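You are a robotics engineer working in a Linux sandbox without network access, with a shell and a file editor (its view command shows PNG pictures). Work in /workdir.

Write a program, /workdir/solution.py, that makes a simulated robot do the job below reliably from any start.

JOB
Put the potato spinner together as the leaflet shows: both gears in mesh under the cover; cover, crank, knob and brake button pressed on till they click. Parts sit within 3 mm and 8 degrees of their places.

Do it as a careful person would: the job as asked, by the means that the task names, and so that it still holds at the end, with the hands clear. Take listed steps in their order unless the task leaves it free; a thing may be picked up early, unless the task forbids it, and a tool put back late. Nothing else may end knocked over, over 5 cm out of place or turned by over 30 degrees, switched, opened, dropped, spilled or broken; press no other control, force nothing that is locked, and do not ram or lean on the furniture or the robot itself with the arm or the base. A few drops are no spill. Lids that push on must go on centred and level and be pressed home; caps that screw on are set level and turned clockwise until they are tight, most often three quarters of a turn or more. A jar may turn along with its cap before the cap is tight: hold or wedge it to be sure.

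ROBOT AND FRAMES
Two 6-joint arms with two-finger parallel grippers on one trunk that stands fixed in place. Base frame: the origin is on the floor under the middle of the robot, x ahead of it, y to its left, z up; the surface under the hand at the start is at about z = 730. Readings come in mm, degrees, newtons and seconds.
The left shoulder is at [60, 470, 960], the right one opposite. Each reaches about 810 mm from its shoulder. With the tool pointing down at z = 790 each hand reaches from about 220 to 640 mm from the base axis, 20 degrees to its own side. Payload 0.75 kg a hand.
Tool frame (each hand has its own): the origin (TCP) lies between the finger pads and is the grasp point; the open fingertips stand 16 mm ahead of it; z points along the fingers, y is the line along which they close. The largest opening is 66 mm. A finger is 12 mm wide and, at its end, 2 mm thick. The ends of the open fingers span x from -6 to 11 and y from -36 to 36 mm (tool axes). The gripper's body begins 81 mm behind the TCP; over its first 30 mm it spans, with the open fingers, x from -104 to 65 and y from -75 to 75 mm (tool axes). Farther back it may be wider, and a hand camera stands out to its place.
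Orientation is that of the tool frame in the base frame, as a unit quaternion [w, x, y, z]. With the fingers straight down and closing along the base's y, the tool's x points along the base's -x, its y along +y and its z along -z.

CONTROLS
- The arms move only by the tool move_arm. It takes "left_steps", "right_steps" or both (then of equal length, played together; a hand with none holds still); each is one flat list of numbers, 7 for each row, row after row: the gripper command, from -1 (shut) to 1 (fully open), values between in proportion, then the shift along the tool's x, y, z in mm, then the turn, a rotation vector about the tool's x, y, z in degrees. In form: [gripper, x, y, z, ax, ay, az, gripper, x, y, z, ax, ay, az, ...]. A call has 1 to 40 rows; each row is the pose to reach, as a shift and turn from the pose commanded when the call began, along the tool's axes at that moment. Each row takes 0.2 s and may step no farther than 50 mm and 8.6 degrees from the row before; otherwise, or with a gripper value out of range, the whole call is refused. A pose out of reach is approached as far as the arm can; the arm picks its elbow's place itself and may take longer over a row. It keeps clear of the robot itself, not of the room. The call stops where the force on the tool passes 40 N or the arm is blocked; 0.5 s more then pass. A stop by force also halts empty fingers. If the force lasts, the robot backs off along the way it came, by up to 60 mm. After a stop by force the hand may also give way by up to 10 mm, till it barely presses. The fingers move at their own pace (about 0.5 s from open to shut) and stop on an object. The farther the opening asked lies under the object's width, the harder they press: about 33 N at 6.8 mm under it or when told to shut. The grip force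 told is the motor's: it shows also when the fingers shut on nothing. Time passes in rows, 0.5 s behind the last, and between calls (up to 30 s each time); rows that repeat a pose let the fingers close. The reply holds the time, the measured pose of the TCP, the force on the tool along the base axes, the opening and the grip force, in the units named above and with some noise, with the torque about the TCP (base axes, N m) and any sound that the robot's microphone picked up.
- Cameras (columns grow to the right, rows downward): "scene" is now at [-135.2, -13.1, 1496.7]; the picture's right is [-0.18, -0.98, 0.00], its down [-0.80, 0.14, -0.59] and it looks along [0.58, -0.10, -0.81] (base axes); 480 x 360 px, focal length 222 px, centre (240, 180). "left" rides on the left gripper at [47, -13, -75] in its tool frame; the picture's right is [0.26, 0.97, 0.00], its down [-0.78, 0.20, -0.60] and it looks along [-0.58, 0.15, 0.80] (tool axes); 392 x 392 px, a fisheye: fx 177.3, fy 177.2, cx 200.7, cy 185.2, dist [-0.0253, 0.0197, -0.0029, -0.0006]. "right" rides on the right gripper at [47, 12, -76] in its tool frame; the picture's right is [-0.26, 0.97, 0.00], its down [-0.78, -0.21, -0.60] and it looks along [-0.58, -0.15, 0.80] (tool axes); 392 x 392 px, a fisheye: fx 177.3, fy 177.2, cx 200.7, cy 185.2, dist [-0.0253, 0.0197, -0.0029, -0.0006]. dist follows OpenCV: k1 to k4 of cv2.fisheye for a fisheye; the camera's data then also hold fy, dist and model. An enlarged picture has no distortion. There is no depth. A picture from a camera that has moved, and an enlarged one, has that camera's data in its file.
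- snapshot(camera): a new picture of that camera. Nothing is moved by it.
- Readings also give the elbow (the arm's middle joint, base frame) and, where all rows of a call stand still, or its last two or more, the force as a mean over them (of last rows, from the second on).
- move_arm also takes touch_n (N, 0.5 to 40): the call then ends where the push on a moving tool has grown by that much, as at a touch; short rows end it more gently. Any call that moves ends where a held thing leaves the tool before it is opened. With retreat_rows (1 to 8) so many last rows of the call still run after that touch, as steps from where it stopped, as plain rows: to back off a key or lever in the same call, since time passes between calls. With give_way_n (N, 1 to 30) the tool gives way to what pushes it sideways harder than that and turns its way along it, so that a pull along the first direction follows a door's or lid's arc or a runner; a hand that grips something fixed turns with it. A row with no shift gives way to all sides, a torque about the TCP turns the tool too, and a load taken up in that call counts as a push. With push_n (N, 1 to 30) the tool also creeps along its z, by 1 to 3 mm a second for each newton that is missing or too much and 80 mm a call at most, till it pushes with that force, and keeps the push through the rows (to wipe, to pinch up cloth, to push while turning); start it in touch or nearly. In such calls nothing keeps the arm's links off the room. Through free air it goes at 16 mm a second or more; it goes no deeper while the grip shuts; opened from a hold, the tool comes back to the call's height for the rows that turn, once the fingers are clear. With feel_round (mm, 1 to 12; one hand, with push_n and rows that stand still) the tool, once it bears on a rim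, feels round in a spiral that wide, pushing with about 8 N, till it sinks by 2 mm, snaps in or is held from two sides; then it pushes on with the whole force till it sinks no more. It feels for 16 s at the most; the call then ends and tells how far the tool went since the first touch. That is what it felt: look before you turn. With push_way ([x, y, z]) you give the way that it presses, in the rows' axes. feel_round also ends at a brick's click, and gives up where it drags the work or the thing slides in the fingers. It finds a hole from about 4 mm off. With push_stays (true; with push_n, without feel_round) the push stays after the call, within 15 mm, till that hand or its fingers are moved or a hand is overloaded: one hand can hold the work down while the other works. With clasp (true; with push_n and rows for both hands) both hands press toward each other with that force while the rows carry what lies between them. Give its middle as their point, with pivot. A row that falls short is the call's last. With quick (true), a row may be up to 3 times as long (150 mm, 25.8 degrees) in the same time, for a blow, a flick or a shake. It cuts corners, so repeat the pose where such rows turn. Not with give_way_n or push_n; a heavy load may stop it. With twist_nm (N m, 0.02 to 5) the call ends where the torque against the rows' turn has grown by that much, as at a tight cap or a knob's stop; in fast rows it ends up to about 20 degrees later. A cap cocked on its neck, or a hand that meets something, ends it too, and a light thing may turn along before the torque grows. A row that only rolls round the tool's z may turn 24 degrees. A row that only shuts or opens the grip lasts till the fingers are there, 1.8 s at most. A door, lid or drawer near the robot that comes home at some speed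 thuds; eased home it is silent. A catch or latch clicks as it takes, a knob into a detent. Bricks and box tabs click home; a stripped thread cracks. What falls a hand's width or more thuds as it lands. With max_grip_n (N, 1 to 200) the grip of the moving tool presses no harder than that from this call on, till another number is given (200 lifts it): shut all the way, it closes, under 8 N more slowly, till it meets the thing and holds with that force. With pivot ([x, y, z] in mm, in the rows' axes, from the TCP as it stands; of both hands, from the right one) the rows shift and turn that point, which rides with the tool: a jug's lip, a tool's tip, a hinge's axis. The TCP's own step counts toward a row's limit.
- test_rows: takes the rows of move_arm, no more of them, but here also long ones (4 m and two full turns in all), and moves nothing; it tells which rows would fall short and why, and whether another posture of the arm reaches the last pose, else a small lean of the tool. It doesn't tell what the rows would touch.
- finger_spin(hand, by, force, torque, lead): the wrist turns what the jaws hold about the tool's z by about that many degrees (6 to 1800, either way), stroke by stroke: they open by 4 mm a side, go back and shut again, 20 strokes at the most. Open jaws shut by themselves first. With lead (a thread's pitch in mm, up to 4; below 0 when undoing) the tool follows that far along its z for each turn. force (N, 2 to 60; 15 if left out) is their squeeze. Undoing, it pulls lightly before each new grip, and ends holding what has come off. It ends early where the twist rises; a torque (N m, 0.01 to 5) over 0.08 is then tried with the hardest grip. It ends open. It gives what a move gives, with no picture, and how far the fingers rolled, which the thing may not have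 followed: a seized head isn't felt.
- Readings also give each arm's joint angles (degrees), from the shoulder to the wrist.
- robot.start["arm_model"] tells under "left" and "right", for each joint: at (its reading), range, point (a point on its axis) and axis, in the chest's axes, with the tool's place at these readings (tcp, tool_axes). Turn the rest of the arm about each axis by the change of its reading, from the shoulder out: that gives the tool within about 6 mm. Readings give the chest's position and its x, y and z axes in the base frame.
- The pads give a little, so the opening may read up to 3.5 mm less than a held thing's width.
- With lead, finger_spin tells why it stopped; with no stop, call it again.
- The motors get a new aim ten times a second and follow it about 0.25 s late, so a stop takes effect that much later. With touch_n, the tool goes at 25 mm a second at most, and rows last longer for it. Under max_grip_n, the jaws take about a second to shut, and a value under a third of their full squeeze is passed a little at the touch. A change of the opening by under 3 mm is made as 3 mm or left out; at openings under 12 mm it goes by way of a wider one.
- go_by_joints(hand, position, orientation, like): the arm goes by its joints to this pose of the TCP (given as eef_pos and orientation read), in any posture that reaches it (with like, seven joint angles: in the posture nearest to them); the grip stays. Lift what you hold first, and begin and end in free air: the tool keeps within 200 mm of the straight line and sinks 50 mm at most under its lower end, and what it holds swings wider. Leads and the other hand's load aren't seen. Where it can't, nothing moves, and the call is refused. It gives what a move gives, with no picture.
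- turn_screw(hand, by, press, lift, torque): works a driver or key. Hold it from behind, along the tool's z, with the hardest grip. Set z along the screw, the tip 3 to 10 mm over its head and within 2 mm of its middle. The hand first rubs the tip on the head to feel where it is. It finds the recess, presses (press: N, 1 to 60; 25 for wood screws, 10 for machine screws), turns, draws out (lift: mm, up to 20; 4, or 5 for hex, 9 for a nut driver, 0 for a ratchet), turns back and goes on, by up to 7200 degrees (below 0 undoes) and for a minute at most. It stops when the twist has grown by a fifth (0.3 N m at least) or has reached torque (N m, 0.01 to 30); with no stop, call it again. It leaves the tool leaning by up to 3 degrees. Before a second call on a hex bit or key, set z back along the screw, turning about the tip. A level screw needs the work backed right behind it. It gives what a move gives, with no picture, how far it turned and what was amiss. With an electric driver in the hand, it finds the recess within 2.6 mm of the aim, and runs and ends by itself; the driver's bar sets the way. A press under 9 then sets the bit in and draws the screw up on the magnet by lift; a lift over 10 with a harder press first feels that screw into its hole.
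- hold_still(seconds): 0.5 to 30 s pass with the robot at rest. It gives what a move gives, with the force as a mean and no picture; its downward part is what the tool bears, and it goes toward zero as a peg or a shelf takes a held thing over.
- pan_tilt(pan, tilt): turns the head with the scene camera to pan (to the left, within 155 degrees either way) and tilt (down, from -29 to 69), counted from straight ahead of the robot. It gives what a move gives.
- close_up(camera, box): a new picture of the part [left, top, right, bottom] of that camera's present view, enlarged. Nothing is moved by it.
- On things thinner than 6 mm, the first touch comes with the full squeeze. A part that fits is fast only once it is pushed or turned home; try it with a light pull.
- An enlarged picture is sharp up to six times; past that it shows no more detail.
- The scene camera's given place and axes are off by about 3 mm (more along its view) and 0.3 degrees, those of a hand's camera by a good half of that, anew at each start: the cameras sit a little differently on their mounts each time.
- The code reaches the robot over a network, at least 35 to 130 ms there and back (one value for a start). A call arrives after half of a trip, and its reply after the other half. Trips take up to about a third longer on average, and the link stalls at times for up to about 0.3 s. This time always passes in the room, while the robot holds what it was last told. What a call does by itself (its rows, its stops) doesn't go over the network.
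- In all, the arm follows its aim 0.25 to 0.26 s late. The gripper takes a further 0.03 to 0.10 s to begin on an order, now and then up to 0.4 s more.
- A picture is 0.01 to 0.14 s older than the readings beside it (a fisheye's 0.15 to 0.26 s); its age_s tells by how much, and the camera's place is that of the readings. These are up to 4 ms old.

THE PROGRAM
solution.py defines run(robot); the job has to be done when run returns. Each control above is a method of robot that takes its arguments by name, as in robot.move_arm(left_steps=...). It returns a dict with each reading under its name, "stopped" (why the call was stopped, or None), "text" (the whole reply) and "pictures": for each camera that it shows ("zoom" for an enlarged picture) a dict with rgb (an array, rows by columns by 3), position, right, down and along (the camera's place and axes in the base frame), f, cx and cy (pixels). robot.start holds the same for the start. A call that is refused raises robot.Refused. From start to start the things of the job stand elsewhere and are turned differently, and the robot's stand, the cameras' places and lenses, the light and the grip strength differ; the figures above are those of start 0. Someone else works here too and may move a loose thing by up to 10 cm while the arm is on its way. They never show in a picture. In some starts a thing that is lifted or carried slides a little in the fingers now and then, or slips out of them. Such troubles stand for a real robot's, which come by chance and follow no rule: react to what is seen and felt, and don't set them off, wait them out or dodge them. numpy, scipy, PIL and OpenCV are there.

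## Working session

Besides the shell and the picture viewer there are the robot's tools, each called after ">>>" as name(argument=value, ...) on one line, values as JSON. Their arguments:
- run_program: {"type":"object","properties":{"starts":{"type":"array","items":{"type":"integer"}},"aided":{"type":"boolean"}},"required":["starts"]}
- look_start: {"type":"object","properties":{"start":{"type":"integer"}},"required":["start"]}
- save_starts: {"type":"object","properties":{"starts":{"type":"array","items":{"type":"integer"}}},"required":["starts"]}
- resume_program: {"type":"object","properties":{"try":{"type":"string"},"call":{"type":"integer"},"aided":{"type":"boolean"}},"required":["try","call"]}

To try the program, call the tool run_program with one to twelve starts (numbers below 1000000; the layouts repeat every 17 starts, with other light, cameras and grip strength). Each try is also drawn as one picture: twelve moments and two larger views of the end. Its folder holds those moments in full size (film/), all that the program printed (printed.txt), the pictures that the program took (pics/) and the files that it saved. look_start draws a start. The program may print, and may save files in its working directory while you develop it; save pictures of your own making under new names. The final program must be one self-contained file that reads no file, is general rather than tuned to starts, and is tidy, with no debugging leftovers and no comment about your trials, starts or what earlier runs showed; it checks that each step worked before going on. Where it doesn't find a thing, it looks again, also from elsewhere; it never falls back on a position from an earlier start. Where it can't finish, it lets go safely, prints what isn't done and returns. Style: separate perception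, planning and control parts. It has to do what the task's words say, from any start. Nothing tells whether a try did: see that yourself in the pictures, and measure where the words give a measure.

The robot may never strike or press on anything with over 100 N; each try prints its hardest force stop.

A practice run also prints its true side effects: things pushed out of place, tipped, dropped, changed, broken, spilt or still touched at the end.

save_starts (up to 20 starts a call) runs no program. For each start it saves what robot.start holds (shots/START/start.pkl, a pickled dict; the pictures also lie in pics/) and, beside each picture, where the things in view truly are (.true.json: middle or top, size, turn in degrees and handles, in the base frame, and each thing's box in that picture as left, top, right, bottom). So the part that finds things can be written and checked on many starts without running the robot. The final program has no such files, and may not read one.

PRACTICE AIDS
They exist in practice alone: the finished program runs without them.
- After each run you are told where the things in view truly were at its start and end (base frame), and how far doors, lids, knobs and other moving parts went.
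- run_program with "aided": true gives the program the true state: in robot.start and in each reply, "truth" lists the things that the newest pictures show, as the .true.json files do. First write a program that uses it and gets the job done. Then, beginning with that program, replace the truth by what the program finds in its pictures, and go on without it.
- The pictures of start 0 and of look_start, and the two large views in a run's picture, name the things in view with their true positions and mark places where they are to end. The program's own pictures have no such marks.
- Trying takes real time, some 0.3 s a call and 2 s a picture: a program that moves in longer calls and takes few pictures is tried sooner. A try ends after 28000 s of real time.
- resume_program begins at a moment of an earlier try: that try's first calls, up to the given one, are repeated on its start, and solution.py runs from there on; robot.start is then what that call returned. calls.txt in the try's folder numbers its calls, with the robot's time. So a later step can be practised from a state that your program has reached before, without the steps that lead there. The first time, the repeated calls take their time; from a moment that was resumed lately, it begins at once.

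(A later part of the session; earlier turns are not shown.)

```bash
cd /workdir && cat src/d_parts.py src/e_linkage.py src/f_space.py src/g_sight.py
```

```text
from b_shapes import *
# ============================================================================
# The kit: its parts, how they can be held and where each one belongs
# ============================================================================

TABLE = 730.0
WIDEST = 66.0
DOWN = turn(y=180)
FINGERTIP = np.array([1.5, 0.0, 16.0])
TILTS = np.arange(-40, 41, 10.0)


def finger_shape(gap, margin=0.0):
    """Both fingers in the tool's frame."""
    def ring(half_width, thickness, x, setback, z, side):
        return oblong(half_width + margin, thickness / 2 + margin) + [x, side * (gap / 2 + setback + thickness / 2)], z
    tip = FINGERTIP[2] + margin
    return Shape(*[loft(ring(24, 22, 0, 4, -75, side), ring(28, 22, 0, 4, -48, side), ring(6, 1.5, FINGERTIP[0], 0, tip, side),
                        ring(-margin, -2 * margin, FINGERTIP[0], 0, tip, side)) for side in (1, -1)])


def hold(azimuth, tilt):
    """The tool's pose with the fingertips round the z axis and their lowest corner at z = 0."""
    rise = 5 * abs(np.cos(np.radians(tilt))) + 6 * abs(np.sin(np.radians(tilt)))
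    return shift(z=rise) @ turn(z=azimuth) @ turn(y=-tilt) @ DOWN @ shift(*(5 * UP - FINGERTIP))


class Part:
    """`period` is the turn after which it fits again (0: any turn). `rest` is its pose when it lies on the table."""

    def __init__(self, name, shape, period, grip, width, azimuths, tilts=TILTS, colour=None, rest=np.eye(4), hull=None):
        self.name, self.shape, self.period, self.width, self.colour, self.rest = name, shape, period, width, colour, rest
        self.hull = hull or shape
        self.skin = self.hull.skin(max(4.0, self.hull.radius / 10))
        self.twins = np.array([turn(z=angle) for angle in np.arange(0, 360, period or 15)])
        self.holds = np.array([grip @ hold(azimuth, tilt) for azimuth in azimuths for tilt in tilts])
        self.opening = min(WIDEST, width + 22)
        self.middle = apply(rest, self.hull.middle) * [1, 1, 0]
        self.radius = np.linalg.norm((apply(rest, self.hull.points) - self.middle)[:, :2], axis=1).max()
        self.lies = rest[2, 2] < 0.5
        self.stands = [turn(z=angle) @ shift(*-self.middle) @ rest for angle in np.arange(0, 360 if self.lies else period or 1, 15)]
        self.stands += [np.eye(4)] * int(self.lies)

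    def twin(self, frame, like):
        """Of the poses in which the part fits as it does in `frame`, the one turned most like another."""
        relative = frame[:3, :3].T @ like[:3, :3]
        angle = np.degrees(np.arctan2(relative[1, 0] - relative[0, 1], relative[0, 0] + relative[1, 1]))
        return frame @ turn(z=angle - wrap(angle, self.period) if self.period else angle)


def square_post(half_width, bottom, top, chamfer):
    side = oblong(1, 1)
    return loft((side * half_width, bottom), (side * half_width, top - 2), (side * (half_width - chamfer), top), (side * 0, top))


def pin(radius, bottom, top, at):
    return lathe((radius, bottom), (radius, top - 1.2), (radius - 1.1, top), (0, top), at=at, sides=24)


GEAR_SPAN, CRANK_SPAN, SOCKET = 45.7, 46.0, (-11.9, -61.7)
BOWL_RIM = (92.0, 94.0)

SPINDLE = Shape(lathe((11.5, 2.3), (11.5, 77.6), (6.1, 77.6), (6.1, 89.5), (0, 89.5)), square_post(4.1, 89.5, 104, 1.25))
BASKET_WALL = lathe((68.4, 0), (70.4, 0), (80, 70), (76.5, 70), (68.4, 0), sides=48)
BASKET_FLOOR = [*(lathe((r + 2.5, 2.3), (r - 2.5, 2.3)) for r in 23.2 + 9.9 * np.arange(5)),
                *(apply(turn(z=angle), loft((oblong(66, 2.1), 2.3), (oblong(0, 0), 2.3))) for angle in range(0, 180, 30))]
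BOWL_FLOOR = [lathe((76.2, 2.5), (64.4, 2.5), sides=64), lathe((15.2, 5), (15.2, 11), (4, 11), (4, 18), (1.3, 21.2), (0, 21.2))]
COVER_OUTLINE = pear_outline(38.5, 23.7, 45.6)
LARGE_TEETH = gear_outline(24, [(27.1, 1.9), (30, 1.65), (32, 0.63)], 7.5)
SMALL_TEETH = gear_outline(12, [(12.05, 1.81), (15, 1.59), (17, 0.6)])

BOWL = Part("bowl", Shape(*BOWL_FLOOR, lathe(BOWL_RIM, (90, 94), sides=64)), 0, shift(0, 88.6, 72) @ turn(x=-6), 3, (0, 180),
            hull=Shape(*BOWL_FLOOR, lathe((80, 0), (82, 0), BOWL_RIM, (90, 94), (80, 0), sides=48)))
BASKET = Part("basket", Shape(BASKET_WALL, *SPINDLE.lofts, *BASKET_FLOOR), 90, shift(z=60), 23, range(0, 90, 15), colour="white",
              hull=Shape(BASKET_WALL, *SPINDLE.lofts, lathe((0, 0), (69, 0), (69, 2.3), (0, 2.3))))
LID = Part("lid", Shape(
    lathe((6.5, -2.1), (95, -2.1), (95, 0), (11.5, 0), (11.5, 3), (6.5, 3), (6.5, -2.1), sides=64),
    lathe((86, -13), (88, -13), (88, -2.1), sides=64),
    lathe((11.7, 0), (11.7, 3.4), (0, 3.4), at=(GEAR_SPAN, 0)), pin(3.9, 3.4, 22, (GEAR_SPAN, 0)),
    lathe((12.7, 0), (12.7, 9.55), (9.4, 9.55), (9.4, 0.1), (0, 0.1), at=SOCKET), prism(oblong(4.9, 24.4), 0, 25, at=(-55.6, 0))),
    360, shift(-55.6, 0, 4), 10, (90, 270), colour="white", rest=shift(z=13))
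SMALL_GEAR = Part("small gear", Shape(
    prism(SMALL_TEETH, 0, 9.7), loft((circle(9.93), 9.7), (circle(9.93), 16), (square(4.29), 16), (square(4.29), 9.7))),
    90, shift(z=2.5), 33, (15, 45, 75), colour="yellow")
LARGE_GEAR = Part("large gear", Shape(prism(LARGE_TEETH, 0, 9.8), lathe((9.9, 9.8), (9.9, 21), (0, 21)), square_post(6, 21, 34, 1.4)),
                  90, shift(z=12.5), 20, range(0, 90, 15), colour="orange")
COVER = Part("cover", Shape(loft((COVER_OUTLINE, 0), (COVER_OUTLINE, 24), (unit(COVER_OUTLINE) * 10.8, 24), (unit(COVER_OUTLINE) * 10.8, 22))),
             360, shift(-46, 0, 10), 54, (0, 180), colour="teal")
CRANK = Part("crank", Shape(
    lathe((0, 0), (13, 0), (13, 15), (0, 15)), prism(oblong(CRANK_SPAN / 2, 7.6), 0, 11.19, at=(CRANK_SPAN / 2, 0)),
    lathe((0, 0), (8.9, 0), (8.9, 11.2), (0, 11.2), at=(CRANK_SPAN, 0)), pin(3.8, 11.2, 28, (CRANK_SPAN, 0))),
    360, shift(z=3), 26, (0, 180), colour="black")
KNOB = Part("knob", Shape(lathe((4.5, 12), (4.5, 1.05), (5.6, 0), (10.96, 0), (10.96, 17.5), (13.5, 24), (13.5, 30), (9.86, 34), (0, 34))),
            0, shift(z=19.5), 27, (0,), tilts=np.arange(-100, 101, 10.0), colour="teal", rest=shift(z=12.7) @ turn(y=-84) @ shift(z=-17))
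BUTTON = Part("brake button", Shape(lathe((0, 0), (9, 0), (9, 11), (12, 11), (12, 22), (9, 24), (0, 24))),
              0, shift(z=11), 24, (0,), colour="red")
PARTS = [BOWL, BASKET, LID, SMALL_GEAR, LARGE_GEAR, COVER, CRANK, KNOB, BUTTON]


class Step:
    """A part goes onto its base at `seat`. It engages `entry` mm above that."""

    def __init__(self, part, base, seat, entry, clicks=False):
        self.part, self.base, self.seat, self.entry, self.clicks = part, base, seat, entry, clicks


LEAFLET = [Step(BASKET, BOWL, shift(z=11), 10), Step(LID, BASKET, shift(z=87), 21), Step(SMALL_GEAR, BASKET, shift(z=90), 14),
           Step(LARGE_GEAR, LID, shift(GEAR_SPAN, 0, 3.4), 18.6), Step(COVER, LID, shift(GEAR_SPAN, 0, 0), 15.5, clicks=True),
           Step(CRANK, LARGE_GEAR, shift(z=21), 13, clicks=True), Step(KNOB, CRANK, shift(CRANK_SPAN, 0, 11.2), 16.8, clicks=True),
           Step(BUTTON, LID, shift(*SOCKET, 0), 9.55, clicks=True)]
from a_geometry import *
# ============================================================================
# Planning: the arms' kinematics
# ============================================================================


def spun(axis, angles):
    """Rotation matrices about the x, y or z axis (0, 1, 2) for an array of angles."""
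    angles = np.radians(angles)
    first, second = (axis + 1) % 3, (axis + 2) % 3
    matrices = np.zeros(np.shape(angles) + (3, 3))
    matrices[..., axis, axis] = 1
    matrices[..., first, first] = matrices[..., second, second] = np.cos(angles)
    matrices[..., second, first], matrices[..., first, second] = np.sin(angles), -np.sin(angles)
    return matrices


class Linkage:
    """Waist, shoulder, elbow, forearm roll, wrist pitch and tool roll. All methods take arrays of poses too."""

    def __init__(self, start, side):
        model = start["arm_model"][side]
        used = [0, 1, 3, 4, 5, 6]
        shoulder, elbow, wrist = np.array(model["point"])[[1, 3, 5]]
        self.shoulder = shoulder + start["chest position"]
        self.upper, self.fore, self.hand = length(elbow - shoulder), length(wrist - elbow), length(model["tcp"] - wrist)
        self.crook = model["at"][3] - angle_between(elbow - shoulder, wrist - elbow)
        self.limits = np.array(model["range"])[used]
        self.senses = np.array([np.sign(model["axis"][0][2]), 1, 1, np.sign(model["axis"][4] @ (wrist - elbow)), 1,
                                np.sign(model["axis"][6] @ (model["tcp"] - wrist))])
        self.used = used

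    def bones(self, joints):
        """The elbow, the wrist and the tool's pose."""
        waist, shoulder, elbow, forearm, pitch, roll = np.moveaxis(np.asarray(joints, float), -1, 0)
        swung = spun(2, waist)
        fore = swung @ spun(1, shoulder + elbow)
        elbow = self.shoulder + self.upper * (swung @ spun(1, shoulder + self.crook))[..., 2]
        wrist = elbow + self.fore * fore[..., 2]
        tool = np.zeros(np.shape(waist) + (4, 4))
        tool[..., :3, :3] = fore @ spun(2, forearm) @ spun(1, pitch) @ spun(2, roll)
        tool[..., :3, 3], tool[..., 3, 3] = wrist + self.hand * tool[..., :3, 2], 1
        return elbow, wrist, tool

    def tool(self, joints):
        return self.bones(joints)[2]

    def joints(self, tool):
        """The joint angles for a pose of the tool. Where it is out of reach, the elbow comes out straight."""
        x, y, z = np.moveaxis(tool[..., :3, 3] - self.hand * tool[..., :3, 2] - self.shoulder, -1, 0)
        cosine = (x * x + y * y + z * z - self.upper ** 2 - self.fore ** 2) / (2 * self.upper * self.fore)
        bend = np.arccos(np.clip(cosine, -1, 1))
        lean = np.arctan2(np.hypot(x, y), z) - np.arctan2(self.fore * np.sin(bend), self.upper + self.fore * np.cos(bend))
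        waist, lean, bend = np.degrees([np.arctan2(y, x), lean, bend])
        rest = np.swapaxes(spun(2, waist) @ spun(1, lean + bend), -1, -2) @ tool[..., :3, :3]
        wrist = np.degrees([np.arctan2(rest[..., 1, 2], rest[..., 0, 2]), np.arccos(np.clip(rest[..., 2, 2], -1, 1)),
                            np.arctan2(rest[..., 2, 1], -rest[..., 2, 0])])
        return np.stack([waist, lean - self.crook, bend + self.crook, *wrist], axis=-1)

    def jacobian(self, joints):
        """The tool's shift and turn for each degree of each joint."""
        tool = self.tool(joints)
        return np.column_stack([difference(moved, tool) * 100 for moved in self.tool(joints + np.eye(6) / 100)])
from d_parts import *
from e_linkage import *
# ============================================================================
# Planning: free space, postures and paths
# ============================================================================

PLATFORM = (205.0, 790.0)
GRIPPER = Shape(prism(oblong(32, 75), -100, -72, at=(-3, 0)), prism(oblong(14, 30), -95, -70, at=(52, 0)),
                prism(oblong(38, 28), -140, -90, at=(-72, 0)), prism(oblong(36, 40), -215, -100)).skin(15.0)


class Relief:
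    """A map of how high the things on the table stand."""

    CELL, CORNER, SIZE = 2.0, np.array([0.0, -760.0]), (460, 760)

    def __init__(self, places, cleared):
        heights = np.full(self.SIZE, TABLE, np.float32)
        triangles = np.concatenate([np.zeros((0, 3, 3)), *(apply(frame, part.hull.triangles) for part, frame in places.items())])
        tops = triangles[:, :, 2].max(axis=1)
        for index in np.argsort(tops):
            cv2.fillConvexPoly(heights, self.cells(triangles[index])[:, ::-1], float(tops[index]))
        heights[:int(PLATFORM[0] / self.CELL)] = PLATFORM[1]
        self.bare, self.near, self.wide = heights, self.grown(heights, 5), self.grown(heights, 14)
        self.cleared = np.zeros(self.SIZE, np.uint8)
        cv2.fillConvexPoly(self.cleared, cv2.convexHull(self.cells(cleared))[:, 0, ::-1], 1)
        outside = cv2.distanceTransform(1 - self.cleared, cv2.DIST_L2, 3) * self.CELL
        behind = np.cumsum(self.cleared, axis=0) >= np.maximum(self.cleared.sum(axis=0), 1)
        unknown = TABLE + np.clip(outside * np.where(behind, 3, 1.5), 0, np.where(behind, 280, 70))
        self.doubtful = np.maximum(self.grown(heights, 26), unknown)

    def cells(self, points):
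        cells = np.round((np.asarray(points)[..., :2] - self.CORNER) / self.CELL).astype(np.int32)
        return np.clip(cells, 0, np.array(self.SIZE, np.int32) - 1)

    def grown(self, heights, margin):
        size = 2 * int(margin / self.CELL) + 1
        return cv2.dilate(heights, cv2.getStructuringElement(cv2.MORPH_ELLIPSE, (size, size)))

    def clearance(self, heights, tools, points):
        """For each pose of the tool, how far the lowest of the points that ride with it is above a map."""
        moved = points @ np.swapaxes(tools[..., :3, :3], -1, -2) + tools[..., None, :3, 3]
        cells = self.cells(moved)
        return (moved[..., 2] - heights[cells[..., 0], cells[..., 1]]).min(axis=-1)


def strain(linkage, tools):
    """How awkward poses are for an arm; infinite where it cannot take them."""
    waist, shoulder, elbow, forearm, pitch, roll = np.moveaxis(linkage.joints(tools), -1, 0)
    cost = 0.0
    for angle, least, easy, high, most in ((shoulder, -70, -40, 55, 66), (elbow, 36, 60, 150, 170), (pitch, 20, 40, 105, 120),
                                           (forearm, -150, -80, 80, 150), (roll, -166, -140, 140, 166), (waist, -120, -100, 100, 120)):
        excess = np.maximum(0, np.maximum((easy - angle) / (easy - least), (angle - high) / (most - high)))
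        cost = cost + np.where(excess > 1, np.inf, 2 * excess ** 2)
    return cost


def raised(tools, height):
    return shift(z=height) @ tools


def trouble(linkage, relief, tools, opening, lift):
    """How hard it is to come down by `lift` to each of these poses with the fingers so far open."""
    cost = np.maximum(strain(linkage, tools), strain(linkage, raised(tools, lift)))
    cost += (np.degrees(np.arccos(np.clip(-tools[..., 2, 2], -1, 1))) / 28) ** 2
    cost[np.abs(tools[..., 2, 1]) > 0.15] = np.inf
    open_to = cost < 12
    cost[~open_to] = np.inf
    if relief is None or not open_to.any():
        return cost
    tools, fingers = tools[open_to], finger_shape(opening).skin(7.0)
    upper = np.r_[GRIPPER, fingers[fingers[:, 2] < -25]]
    blocked = (relief.clearance(relief.near, tools, fingers) < -1) | (relief.clearance(relief.wide, tools, GRIPPER) < 8)
    doubt = np.clip(15 - relief.clearance(relief.doubtful, tools, upper), 0, 45) / 15
    cost[open_to] += np.where(blocked, np.inf, doubt)
    return cost


def within_reach(linkage, tool):
    """The pose, drawn in toward the shoulder as far as is needed to keep the elbow bent."""
    x, y, z = tool[:3, 3] - linkage.hand * tool[:3, 2] - linkage.shoulder
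    share = min(1.0, np.sqrt(max(0.0, (0.97 * (linkage.upper + linkage.fore)) ** 2 - z * z)) / np.hypot(x, y))
    return shift(x * (share - 1), y * (share - 1)) @ tool


def route(linkage, relief, start, goal, riders):
    """Joint angles that lead from one pose up, over the things and down to another."""
    def climb(tool, height):
        steps = np.linspace(0, max(0.0, height - tool[2, 3]), 5)[1:]
        return [linkage.joints(tool)] + [linkage.joints(within_reach(linkage, raised(tool, step))) for step in steps if step > 0]

    for height in min(start[2, 3], goal[2, 3]) + np.arange(0, 330, 20):
        up, down = climb(start, height), climb(goal, height)[::-1]
        tools = linkage.tool(np.linspace(up[-1], down[0], 24))
        if relief.clearance(relief.doubtful, tools, riders).min() > 22 or height > 1030:
            break
    return up[1:] + down
from c_fit import *
from d_parts import *
from scipy.optimize import least_squares
import hooks as dev  # dev
# ============================================================================
# Perception: cameras, and finding the parts in their pictures
# ============================================================================

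HUES = {"red": (357, 14), "orange": (26, 13), "yellow": (48, 12), "teal": (170, 20)}


def coloured(view, colour):
    """The pixels that may show a part of this colour."""
    hue, saturation, value = np.moveaxis(cv2.cvtColor(cv2.GaussianBlur(view.rgb, (0, 0), 0.8).astype(np.float32) / 255,
                                                      cv2.COLOR_RGB2HSV), -1, 0)
    light = np.percentile(value, 75)
    if colour == "black":
        return value < 0.62 * light
    if colour == "white":
        return (saturation < 0.25) & (value > 0.4 * light)
    centre, spread = HUES[colour]
    return (np.abs(wrap(hue - centre)) < spread) & (saturation > 0.4) & (value > 0.15 * light)


def slid(view, shape, frame, pixels, level):
    """The pose moved by so many pixels, on its level or else at its distance."""
    middle = apply(frame, shape.middle)
    target = view.project(middle) + pixels
    moved = view.on_level(target, middle[2]) if level else view.eye + view.rays(target) * length(middle - view.eye)
    return shift(*(moved - middle)) @ frame


def search(view, shape, guesses, radius, prior, others=(), level=True, tries=4):
    """The best fit of a shape within `radius` mm of some guessed poses."""
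    scale = view.scale_at(apply(guesses[0], shape.middle))
    factor = min(1.0, (26 + shape.radius / 3) / (shape.radius * scale))
    coarse = view.shrunk(factor)
    ranked = sorted(((*slide(coarse, shape, guess, radius * scale * factor + 1, others, 2.5), guess) for guess in guesses),
                    key=lambda entry: -entry[0])
    fits = []
    for _, pixels, guess in ranked[:tries]:
        guess = slid(coarse, shape, guess, pixels, level)
        rough = Fit([coarse], shape, guess, prior, others, reach=4).frame
        fits.append(Fit([view], shape, rough, prior, others, reach=max(4.0, 1.5 / factor), expected=guess))
    return max(fits, key=lambda fit: fit.score)


class Camera:
    def __init__(self, robot, name):
        self.robot, self.name = robot, name
        self.lens = View(robot.start["pictures"][name])

    def view(self, picture):
        return View(picture)

    def aimed(self):
        return self.lens

    def snapshot(self):
        self.lens = self.view(self.robot.snapshot(camera=self.name)["pictures"][self.name])
        return self.lens

    def close_up(self, points, margin):
        """A picture of these points and of `margin` mm round them, as much enlarged as they allow."""
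        lens = self.aimed()
        pixels, pad = lens.project(points), margin * lens.scale_at(np.mean(points, axis=0))
        low, high = pixels.min(axis=0) - pad, pixels.max(axis=0) + pad
        share = max(np.max((high - low) / lens.size), 1 / 6)
        if share > 0.62:
            return self.snapshot()
        half = lens.size * share / 2
        centre = np.clip((low + high) / 2, half, lens.size - half)
        box = [float(value) for value in (*(centre - half), *(centre + half))]
        return self.view(self.robot.close_up(camera=self.name, box=box)["pictures"]["zoom"])


class HandCamera(Camera):
    """Also learns, from things that it sees standing on the table, how far its arm's joints and its own mount are off."""

    SPREAD = np.array([1.5, 1.0, 1.0, 2.5, 2.0, 2.0, 1.5, 1.5, 1.5, 0.2, 0.2, 0.2])
    UNEXPLAINED = np.diag(np.square([0.8, 0.8, 0.8, 0.25, 0.25, 0.25]))

    def __init__(self, robot, arm):
        super().__init__(robot, arm.side)
        self.arm, self.given = arm, inverse(arm.reading) @ self.lens.frame
        self.errors, self.anchors, self.sightings = np.zeros(12), [], []

    def mounted(self, errors):
        return nudged(self.given, errors[6:])

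    @property
    def frame(self):
        return self.arm.tool @ self.mounted(self.errors)

    @property
    def doubt(self):
        """About how many degrees the camera may still be off."""
        return 0.6 + 3.0 / (1 + len(self.sightings)) ** 2

    def view(self, picture):
        view = View(picture, self.frame @ inverse(self.arm.reading @ self.given) @ camera_frame(picture))
        view.blockers = [(finger_shape(self.arm.gap, 2.0), self.arm.tool)]
        return view

    def aimed(self):
        self.lens.frame = self.frame
        return self.lens

    def learn(self, fit, anchor, spread):
        """Takes in the fit of a thing that stands within `spread` mm of the pose `anchor`. Returns the world's correction."""
        known = [index for index, (other, _) in enumerate(self.anchors) if other is anchor]
        if not known:
            self.anchors.append((anchor, spread))
        before = self.frame
        weight = np.linalg.cholesky(np.linalg.inv(np.linalg.inv(fit.information) + self.UNEXPLAINED)).T
        self.sightings.append((known[0] if known else len(self.anchors) - 1, self.arm.joints, inverse(before) @ fit.frame, weight))
        start = np.r_[self.errors, np.zeros(3 * len(self.anchors))]
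        self.errors = least_squares(self._misfit, start, x_scale=1.0, max_nfev=12).x[:12]
        self.arm.offsets = self.errors[:6]
        return self.frame @ inverse(before)

    def _misfit(self, unknowns):
        errors, moves = unknowns[:12], unknowns[12:].reshape(-1, 3)
        index, joints, seen, weights = map(np.array, zip(*self.sightings))
        found = self.arm.linkage.tool(joints + errors[:6]) @ self.mounted(errors) @ seen
        anchors, spreads = map(np.array, zip(*self.anchors))
        expected = Rotation.from_rotvec(np.radians(moves[index, 2:] * UP)).as_matrix() @ anchors[index, :3, :3]
        turned = np.degrees(Rotation.from_matrix(found[:, :3, :3] @ np.swapaxes(expected, 1, 2)).as_rotvec())
        miss = np.einsum("nij,nj->ni", weights, np.c_[found[:, :3, 3] - anchors[index, :3, 3] - moves[index] * [1, 1, 0], turned])
        miss /= (1 + np.sum(miss ** 2, axis=1, keepdims=True) / 60) ** 0.25
        return np.r_[miss.ravel(), errors / self.SPREAD, (moves[:, :2] / spreads[:, None]).ravel(), moves[:, 2] / 90]
```

```bash
cd /workdir && cat src/h_arm.py src/i_plan.py src/j_hand.py
```

```text
from e_linkage import *
from f_space import *
import hooks as dev  # dev
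# ============================================================================
# Control: one arm
# ============================================================================

WAIST_PLAY = 0.2
GAIN, BAND = 0.5, 0.5


class Arm:
    """Moves one arm. Its joints read a little off (`offsets`) and stick, so that they trail their aim (`lag`)."""

    def __init__(self, robot, side):
        self.robot, self.side = robot, side
        self.linkage = Linkage(robot.start, side)
        self.offsets, self.lag, self.opening = np.zeros(6), np.zeros(6), WIDEST
        self.tip = shift(*FINGERTIP)
        self.read(robot.start)

    def read(self, reply):
        w, x, y, z = reply[self.side + "_orientation"]
        self.reading = pose(reply[self.side + "_eef_pos"], Rotation.from_quat([x, y, z, w]).as_matrix())
        self.joints = self.linkage.joints(self.reading)
        self.force = np.array(reply.get(self.side + "_mean force", reply[self.side + "_contact_force"]))
        self.gap = reply[self.side + "_finger_gap"]
        self.reply = reply

    @property
    def tool(self):
        return self.linkage.tool(self.joints + self.offsets)

    def way_to(self, tool):
        """The change of the joints that takes the tool to a pose."""
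        return self.linkage.joints(tool) - self.offsets - self.joints

    def send(self, changes, rests=1, **options):
        """One call, whose rows change the joints' aim by so much. Tells whether it ran to its end."""
        before, aim = self.joints, self.joints + self.lag
        steps = inverse(self.linkage.tool(aim)) @ self.linkage.tool(aim + np.array([*changes, *[changes[-1]] * rests]))
        rows = [[2 * self.opening / WIDEST - 1, *step[:3, 3], *rotation_vector(step)] for step in steps]
        self.read(self.robot.move_arm(**{self.side + "_steps": [float(value) for value in np.ravel(rows)]}, **options))
        self.lag = np.zeros(6) if self.reply["stopped"] else self.lag + changes[-1] + before - self.joints
        dev.moved(self)  # dev
        return not self.reply["stopped"]

    def grip(self, opening):
        self.opening = float(np.clip(opening, 0, WIDEST))
        self.send([np.zeros(6)], rests=3)

    def follow(self, path):
        """Moves smoothly through a list of true joint angles."""
        path = np.array([self.joints, *(np.array(path) - self.offsets)])
        dense = np.concatenate([np.linspace(a, b, 12, endpoint=False) for a, b in zip(path, path[1:])] + [path[-1:]])
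        tools = self.linkage.tool(dense)
        steps = np.array([difference(b, a) for a, b in zip(tools, tools[1:])])
        effort = np.max([np.linalg.norm(steps[:, :3], axis=1) / 28, np.linalg.norm(steps[:, 3:], axis=1) / 5,
                         np.abs(np.diff(dense, axis=0)).max(axis=1) / 7], axis=0)
        spent = np.r_[0, np.cumsum(effort + 1e-9)]
        count = int(np.ceil(spent[-1])) + 1
        share = np.linspace(0, 1, count + 1)[1:]
        share -= 0.5 * np.sin(2 * np.pi * share) / (2 * np.pi)
        rows = np.column_stack([np.interp(share * spent[-1], spent, column) for column in dense.T])
        origin = path[0]
        for first in range(0, count, 20):
            chunk = rows[first:first + 20]
            if not self.send(chunk - origin, rests=int(first + 20 >= count)):
                return False
            origin = chunk[-1]
        self.lag = np.clip(self.lag, -2.5, 2.5)
        return True

    def straight(self, tool):
        """Moves along a straight line."""
        start, step = self.tool, difference(tool, self.tool)
        return self.follow([self.linkage.joints(nudged(start, step * share)) for share in (0.25, 0.5, 0.75, 1)])

    def miss(self, tool):
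        """How far the working point is from where it would be with the tool at a pose, and the turn that is left."""
        return difference(tool @ self.tip, self.tool @ self.tip)

    def correct(self, tool, drop=0.0):
        """One small step: part of the way to the vertical line through a pose, and `drop` mm down."""
        miss, aim = self.miss(tool), self.joints + self.lag
        aside = miss[:2] * (GAIN if length(miss[:2]) < 2 else 0.8)
        turned = miss[3:] * np.clip(1 - BAND / (length(miss[3:]) + 1e-9), 0, 0.8)
        moved = nudged(self.linkage.tool(aim) @ self.tip, np.r_[aside, -drop, turned]) @ inverse(self.tip)
        change = self.linkage.joints(moved) - aim
        self.lag[0] = np.clip(self.lag[0], -WAIST_PLAY, WAIST_PLAY)
        if abs(change[0]) > 0.02:
            change[0] += np.sign(change[0]) * WAIST_PLAY - self.lag[0]
        count = int(np.ceil(max(np.abs(change).max() / 2, abs(drop) / 8, 1)))
        return self.send([change * (row + 1) / count for row in range(count)])

    def lower(self, tool, tolerance=0.8, resistance=12.0):
        """Comes down the vertical line to a pose. Tells whether it got there without meeting anything."""
        for attempt in range(40):
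            miss = self.miss(tool)
            height, aside = -miss[2], length(miss[:2]) + max(0.0, length(miss[3:]) - 0.8) - attempt / 30
            if height < 0.8 and aside < tolerance:
                break
            drop = min(height, max(2.5, height / 2.5)) if aside < tolerance + height / 5 else 0.0
            if not self.correct(tool, max(drop, 0)) or self.force[2] > resistance:
                return False
        return True

    def rise(self, height):
        """Goes straight up. The shoulder sticks the longest, so its aim leads until it gives."""
        start, joints = self.tool, self.joints
        for lead in (0.9, 0.4, 0.4, 0.4, 0.4, 0.4, 0.4, 0.4):
            if self.joints[1] < joints[1] - 0.1:
                break
            self.send([np.array([0, -lead, 0, 0, 0, 0])], rests=0)
        done = 0.0
        while done < height:
            step = min(5 + done, height - done)
            self.correct(within_reach(self.linkage, raised(start, done)), -step)
            done += step

    def push(self, drop):
        """Lowers the aim, whatever the tool does."""
        aim = self.joints + self.lag
        return self.send([self.linkage.joints(shift(z=-drop) @ self.linkage.tool(aim)) - aim], rests=2)
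from f_space import *
# ============================================================================
# Planning: which hand takes which part, how, and where it goes
# ============================================================================

HOVER = 60.0
REGRIP = 2.5


class Move:
    """An arm takes a part at `source` by `hold` and sets it down at `goal`, which is a stop on the way unless `final`."""

    def __init__(self, side, source, hold, goal, final, cost):
        self.side, self.source, self.hold, self.goal, self.final, self.cost = side, source, hold, goal, final, cost


def hold_costs(linkages, relief, part, frames, opening):
    """For each pose of the part, arm and hold: the least trouble, and the twin pose that has it."""
    tools = np.asarray(frames)[:, None, None] @ part.twins[:, None] @ part.holds
    costs = np.stack([trouble(linkage, relief, tools, opening, HOVER) for linkage in linkages.values()], axis=1)
    return costs.min(axis=2), costs.argmin(axis=2)


def next_move(linkages, relief, part, frame, goals, stops):
    """The first move on the easiest way to one of the goals, with up to two regrips at the stops."""
    taking, twins = hold_costs(linkages, relief, part, [frame], part.opening)
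    ending, end_twins = hold_costs(linkages, relief, part, goals, part.width + 12)
    ends = list(goals)
    if len(stops) and np.min(taking + ending) > REGRIP:
        stopping, stop_twins = hold_costs(linkages, relief, part, stops, part.opening)
        ahead = ending.min(axis=0)
        for _ in range(2):
            by_stop = stopping + REGRIP + np.min(stopping + ahead, axis=(1, 2), keepdims=True)
            ahead = np.minimum(ahead, by_stop.min(axis=0))
        ending, end_twins, ends = np.r_[ending, by_stop], np.r_[end_twins, stop_twins], [*goals, *stops]
    total = taking + ending
    end, arm, way = np.unravel_index(total.argmin(), total.shape)
    if np.isinf(total.min()):
        return None
    return Move(list(linkages)[arm], frame @ part.twins[twins[0, arm, way]], part.holds[way],
                ends[end] @ part.twins[end_twins[end, arm, way]], end < len(goals), total.min())


def free_stops(linkages, relief, part, count=9):
    """Poses in which the part can be set down on free table, spread over the area that the arms reach."""
    points = np.mgrid[250:640:15, -450:450:15].reshape(2, -1).T.astype(float)
    cells = tuple(relief.cells(points).T)
    room, inset = (cv2.distanceTransform(np.uint8(mask), cv2.DIST_L2, 3)[cells] * relief.CELL
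                   for mask in (relief.bare <= TABLE, relief.cleared))
    reach = np.array([np.linalg.norm(points - linkage.shoulder[:2], axis=1) for linkage in linkages.values()])
    merit = np.minimum(room - part.radius, 50) - np.maximum(reach.max(axis=0) - 600, 0) / 8
    merit[(room < part.radius + 12) | (inset < part.radius * 0.8)] = -np.inf
    stops = []
    while count and np.isfinite(merit.max()):
        point, count = points[merit.argmax()], count - 1
        merit[np.linalg.norm(points - point, axis=1) < 70] = -np.inf
        stops += [shift(*point, TABLE) @ stand for stand in part.stands]
    return stops


def vantage(linkage, relief, point, distance, roll=0.0, tilt=0.0):
    """A pose from which the hand's camera sees a point, as near to that roll and tilt as is easy."""
    turns = [(azimuth, lean) for azimuth in range(0, 360, 15) for lean in range(0, 51, 10)]
    tools = np.array([shift(*point) @ turn(z=azimuth) @ turn(y=-lean) @ DOWN @ shift(-10, 0, -distance) for azimuth, lean in turns])
    cost = trouble(linkage, relief, tools, WIDEST, 0)
    cost += ((linkage.joints(tools)[:, 5] - roll) / 30) ** 2 + ((np.array(turns)[:, 1] - tilt) / 15) ** 2
    cost[relief.clearance(relief.doubtful, tools, FINGERTIP[None]) < 15] = np.inf
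    return tools[cost.argmin()] if np.isfinite(cost.min()) else None


def seats(places, lid_frame):
    """Where every part of the leaflet belongs when the lid is at this pose."""
    frames = {BOWL: shift(z=TABLE - lid_frame[2, 3]) @ lid_frame}
    for step in LEAFLET:
        frames[step.part] = frames[step.base] @ step.seat
    return frames


def easiest_heading(linkages, places):
    """The direction in which the finished spinner should point, for all steps to be easy."""
    headings = np.arange(0, 360, 10.0)
    layouts = [seats(places, shift(*places[BOWL][:3, 3]) @ turn(z=angle)) for angle in headings]
    total = np.zeros(len(headings))
    for step in LEAFLET:
        taking = hold_costs(linkages, None, step.part, [places[step.part]], 0)[0]
        ending = hold_costs(linkages, None, step.part, [layout[step.part] for layout in layouts], 0)[0]
        regrip = taking.min() + REGRIP * (3 if step.part is LID else 1.4)
        total += np.minimum(np.min(np.minimum(taking, regrip) + ending, axis=(1, 2)), 50)
    return headings[np.argmin(total + 0.5 * (np.roll(total, 1) + np.roll(total, -1)))]
from g_sight import *
from h_arm import *
from i_plan import *
# ============================================================================
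# Control: a hand, which is an arm with its camera and what it holds
# ============================================================================


class Setback(Exception):
    """A step did not work out, and has to be begun again."""


class Bench:
    """What is known of the things on the table."""

    def __init__(self):
        self.places, self.anchors, self.built, self.cleared = {}, {}, [BOWL], np.zeros((0, 3))

    def note(self, part, frame, spread=40.0):
        """The part has come to stand at a new place, which is known within `spread` mm."""
        self.places[part], self.anchors[part] = frame, (frame, spread)

    def relief(self, *without):
        return Relief({part: frame for part, frame in self.places.items() if part not in without}, self.cleared)

    def others(self, *without):
        return [(part.shape, frame) for part, frame in self.places.items() if part not in without]

    def group(self, part):
        return self.built if part in self.built else [part]

    def shape(self, part):
        """The part with all that is built together with it, in its own frame."""
        if part not in self.built:
            return part.shape
        into = inverse(self.places[part])
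        lofts = {other: other.shape.lofts for other in self.built}
        if LID in lofts:
            lofts.update({BOWL: (), BASKET: SPINDLE.lofts})
        if COVER in lofts:
            lofts.update({BASKET: (), SMALL_GEAR: (), LARGE_GEAR: LARGE_GEAR.shape.lofts[1:]})
        return Shape(*[apply(into @ self.places[other], rings) for other in lofts for rings in lofts[other]])

    def refine(self, part, frame):
        change = frame @ inverse(self.places[part])
        for other in self.group(part):
            self.places[other] = change @ self.places[other]


def settled(frame, like):
    """The pose at the height and tilt of another one."""
    relative = frame[:3, :3] @ like[:3, :3].T
    angle = np.degrees(np.arctan2(relative[1, 0] - relative[0, 1], relative[0, 0] + relative[1, 1]))
    return pose([*frame[:2, 3], like[2, 3]], rotation(angle * UP) @ like[:3, :3])


class Hand:
    def __init__(self, robot, side, bench):
        self.arm, self.bench = Arm(robot, side), bench
        self.camera = HandCamera(robot, self.arm)
        self.load, self.grasp = None, None

    @property
    def carried(self):
        return self.arm.tool @ self.grasp

    def travel(self, tool):
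        riders = np.r_[GRIPPER, finger_shape(WIDEST).skin(10.0)]
        if self.load:
            riders = np.r_[riders, apply(self.grasp, self.load.skin)]
        if not self.arm.follow(route(self.arm.linkage, self.bench.relief(), self.arm.tool, tool, riders)):
            raise Setback("the arm met something on its way")
        if length(self.arm.miss(tool)[:3]) > 30:
            raise Setback("the arm fell short")

    def park(self):
        side = np.sign(self.arm.linkage.shoulder[1])
        self.travel(shift(*self.arm.linkage.shoulder) @ shift(260, 20 * side, 70) @ DOWN @ turn(z=180))

    def sight(self, part, radius=4.0, twist=0.0, detail=None):
        """Finds a part that stands within `radius` mm and `twist` degrees of its known place."""
        frame, shape = self.bench.places[part], self.bench.shape(part)
        views = [self.camera.close_up(apply(frame, shape.points), radius + 6)]
        if detail is not None:
            views.append(self.camera.close_up(detail, 6))
        others = self.bench.others(*self.bench.group(part)) + ([(self.load.shape, self.carried)] if self.load else [])
        doubt, round_ = self.camera.doubt, not part.period and frame[2, 2] > 0.5
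        twist = 0 if round_ else twist
        prior = leeway(radius + 2, 2 * doubt, doubt, 0.1 if round_ else twist / 2 + 3)
        guesses = [nudged(frame, np.r_[0, 0, 0, 0, 0, angle]) for angle in sorted(np.arange(-twist, twist + 1, 6), key=abs)]
        fit = search(views[0], shape, guesses, radius + 3 * doubt, prior, others)
        fit = Fit(views, shape, fit.frame, prior, others, reach=4)
        dev.sighted(self, part, views, shape, fit, others)  # dev
        if fit.score < 0.35:
            return None
        if length((fit.frame - self.bench.anchors[part][0])[:2, 3]) > 8 + 4 * doubt:
            self.bench.anchors[part] = settled(fit.frame, frame), 40.0
        found = self.camera.learn(fit, *self.bench.anchors[part]) @ fit.frame
        self.bench.refine(part, found)
        dev.learnt(self, part)  # dev
        return fit

    def sight_load(self, radius=2.0):
        """Finds how the part sits in the fingers."""
        part, frame = self.load, self.carried
        view = self.camera.close_up(apply(frame, part.shape.points), radius + 4)
        prior = leeway(radius + 1, radius + 1, radius, radius + 1 if part.period else 0.2, frame[:3, 2])
        fit = search(view, part.shape, [frame], radius, prior, self.bench.others(), level=False)
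        dev.held(self, view, fit)  # dev
        self.grasp = self.arm.tip = inverse(self.arm.tool) @ fit.frame
        return fit

    def pick(self, part, source, way):
        arm, bench = self.arm, self.bench
        twin = inverse(bench.places[part]) @ source
        grasp = twin @ way
        arm.opening = WIDEST
        self.travel(raised(source @ way, HOVER))
        if not self.sight(part, 12, 12):
            raise Setback("the %s is not where it was" % part.name)
        arm.opening = part.opening
        arm.lower(raised(bench.places[part] @ grasp, 22), tolerance=1.0)
        self.sight(part)
        arm.lower(bench.places[part] @ grasp)
        dev.note('down', difference(bench.places[part] @ grasp, arm.tool), arm.force)  # dev
        arm.grip(0)
        dev.note('gap', arm.gap)  # dev
        self.load, self.grasp = part, inverse(arm.tool) @ bench.places.pop(part) @ twin
        arm.rise(20)
        self.sight_load()

    def goal(self, frame, height=0.0):
        """The tool's pose that has the load so far above a pose."""
        return raised(frame, height) @ inverse(self.grasp)

    def let_go(self):
        part, frame = self.load, self.carried
        self.arm.grip(part.width + 12)
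        self.load, self.arm.tip = None, shift(*FINGERTIP)
        self.bench.note(part, frame)
        self.arm.rise(35)
```

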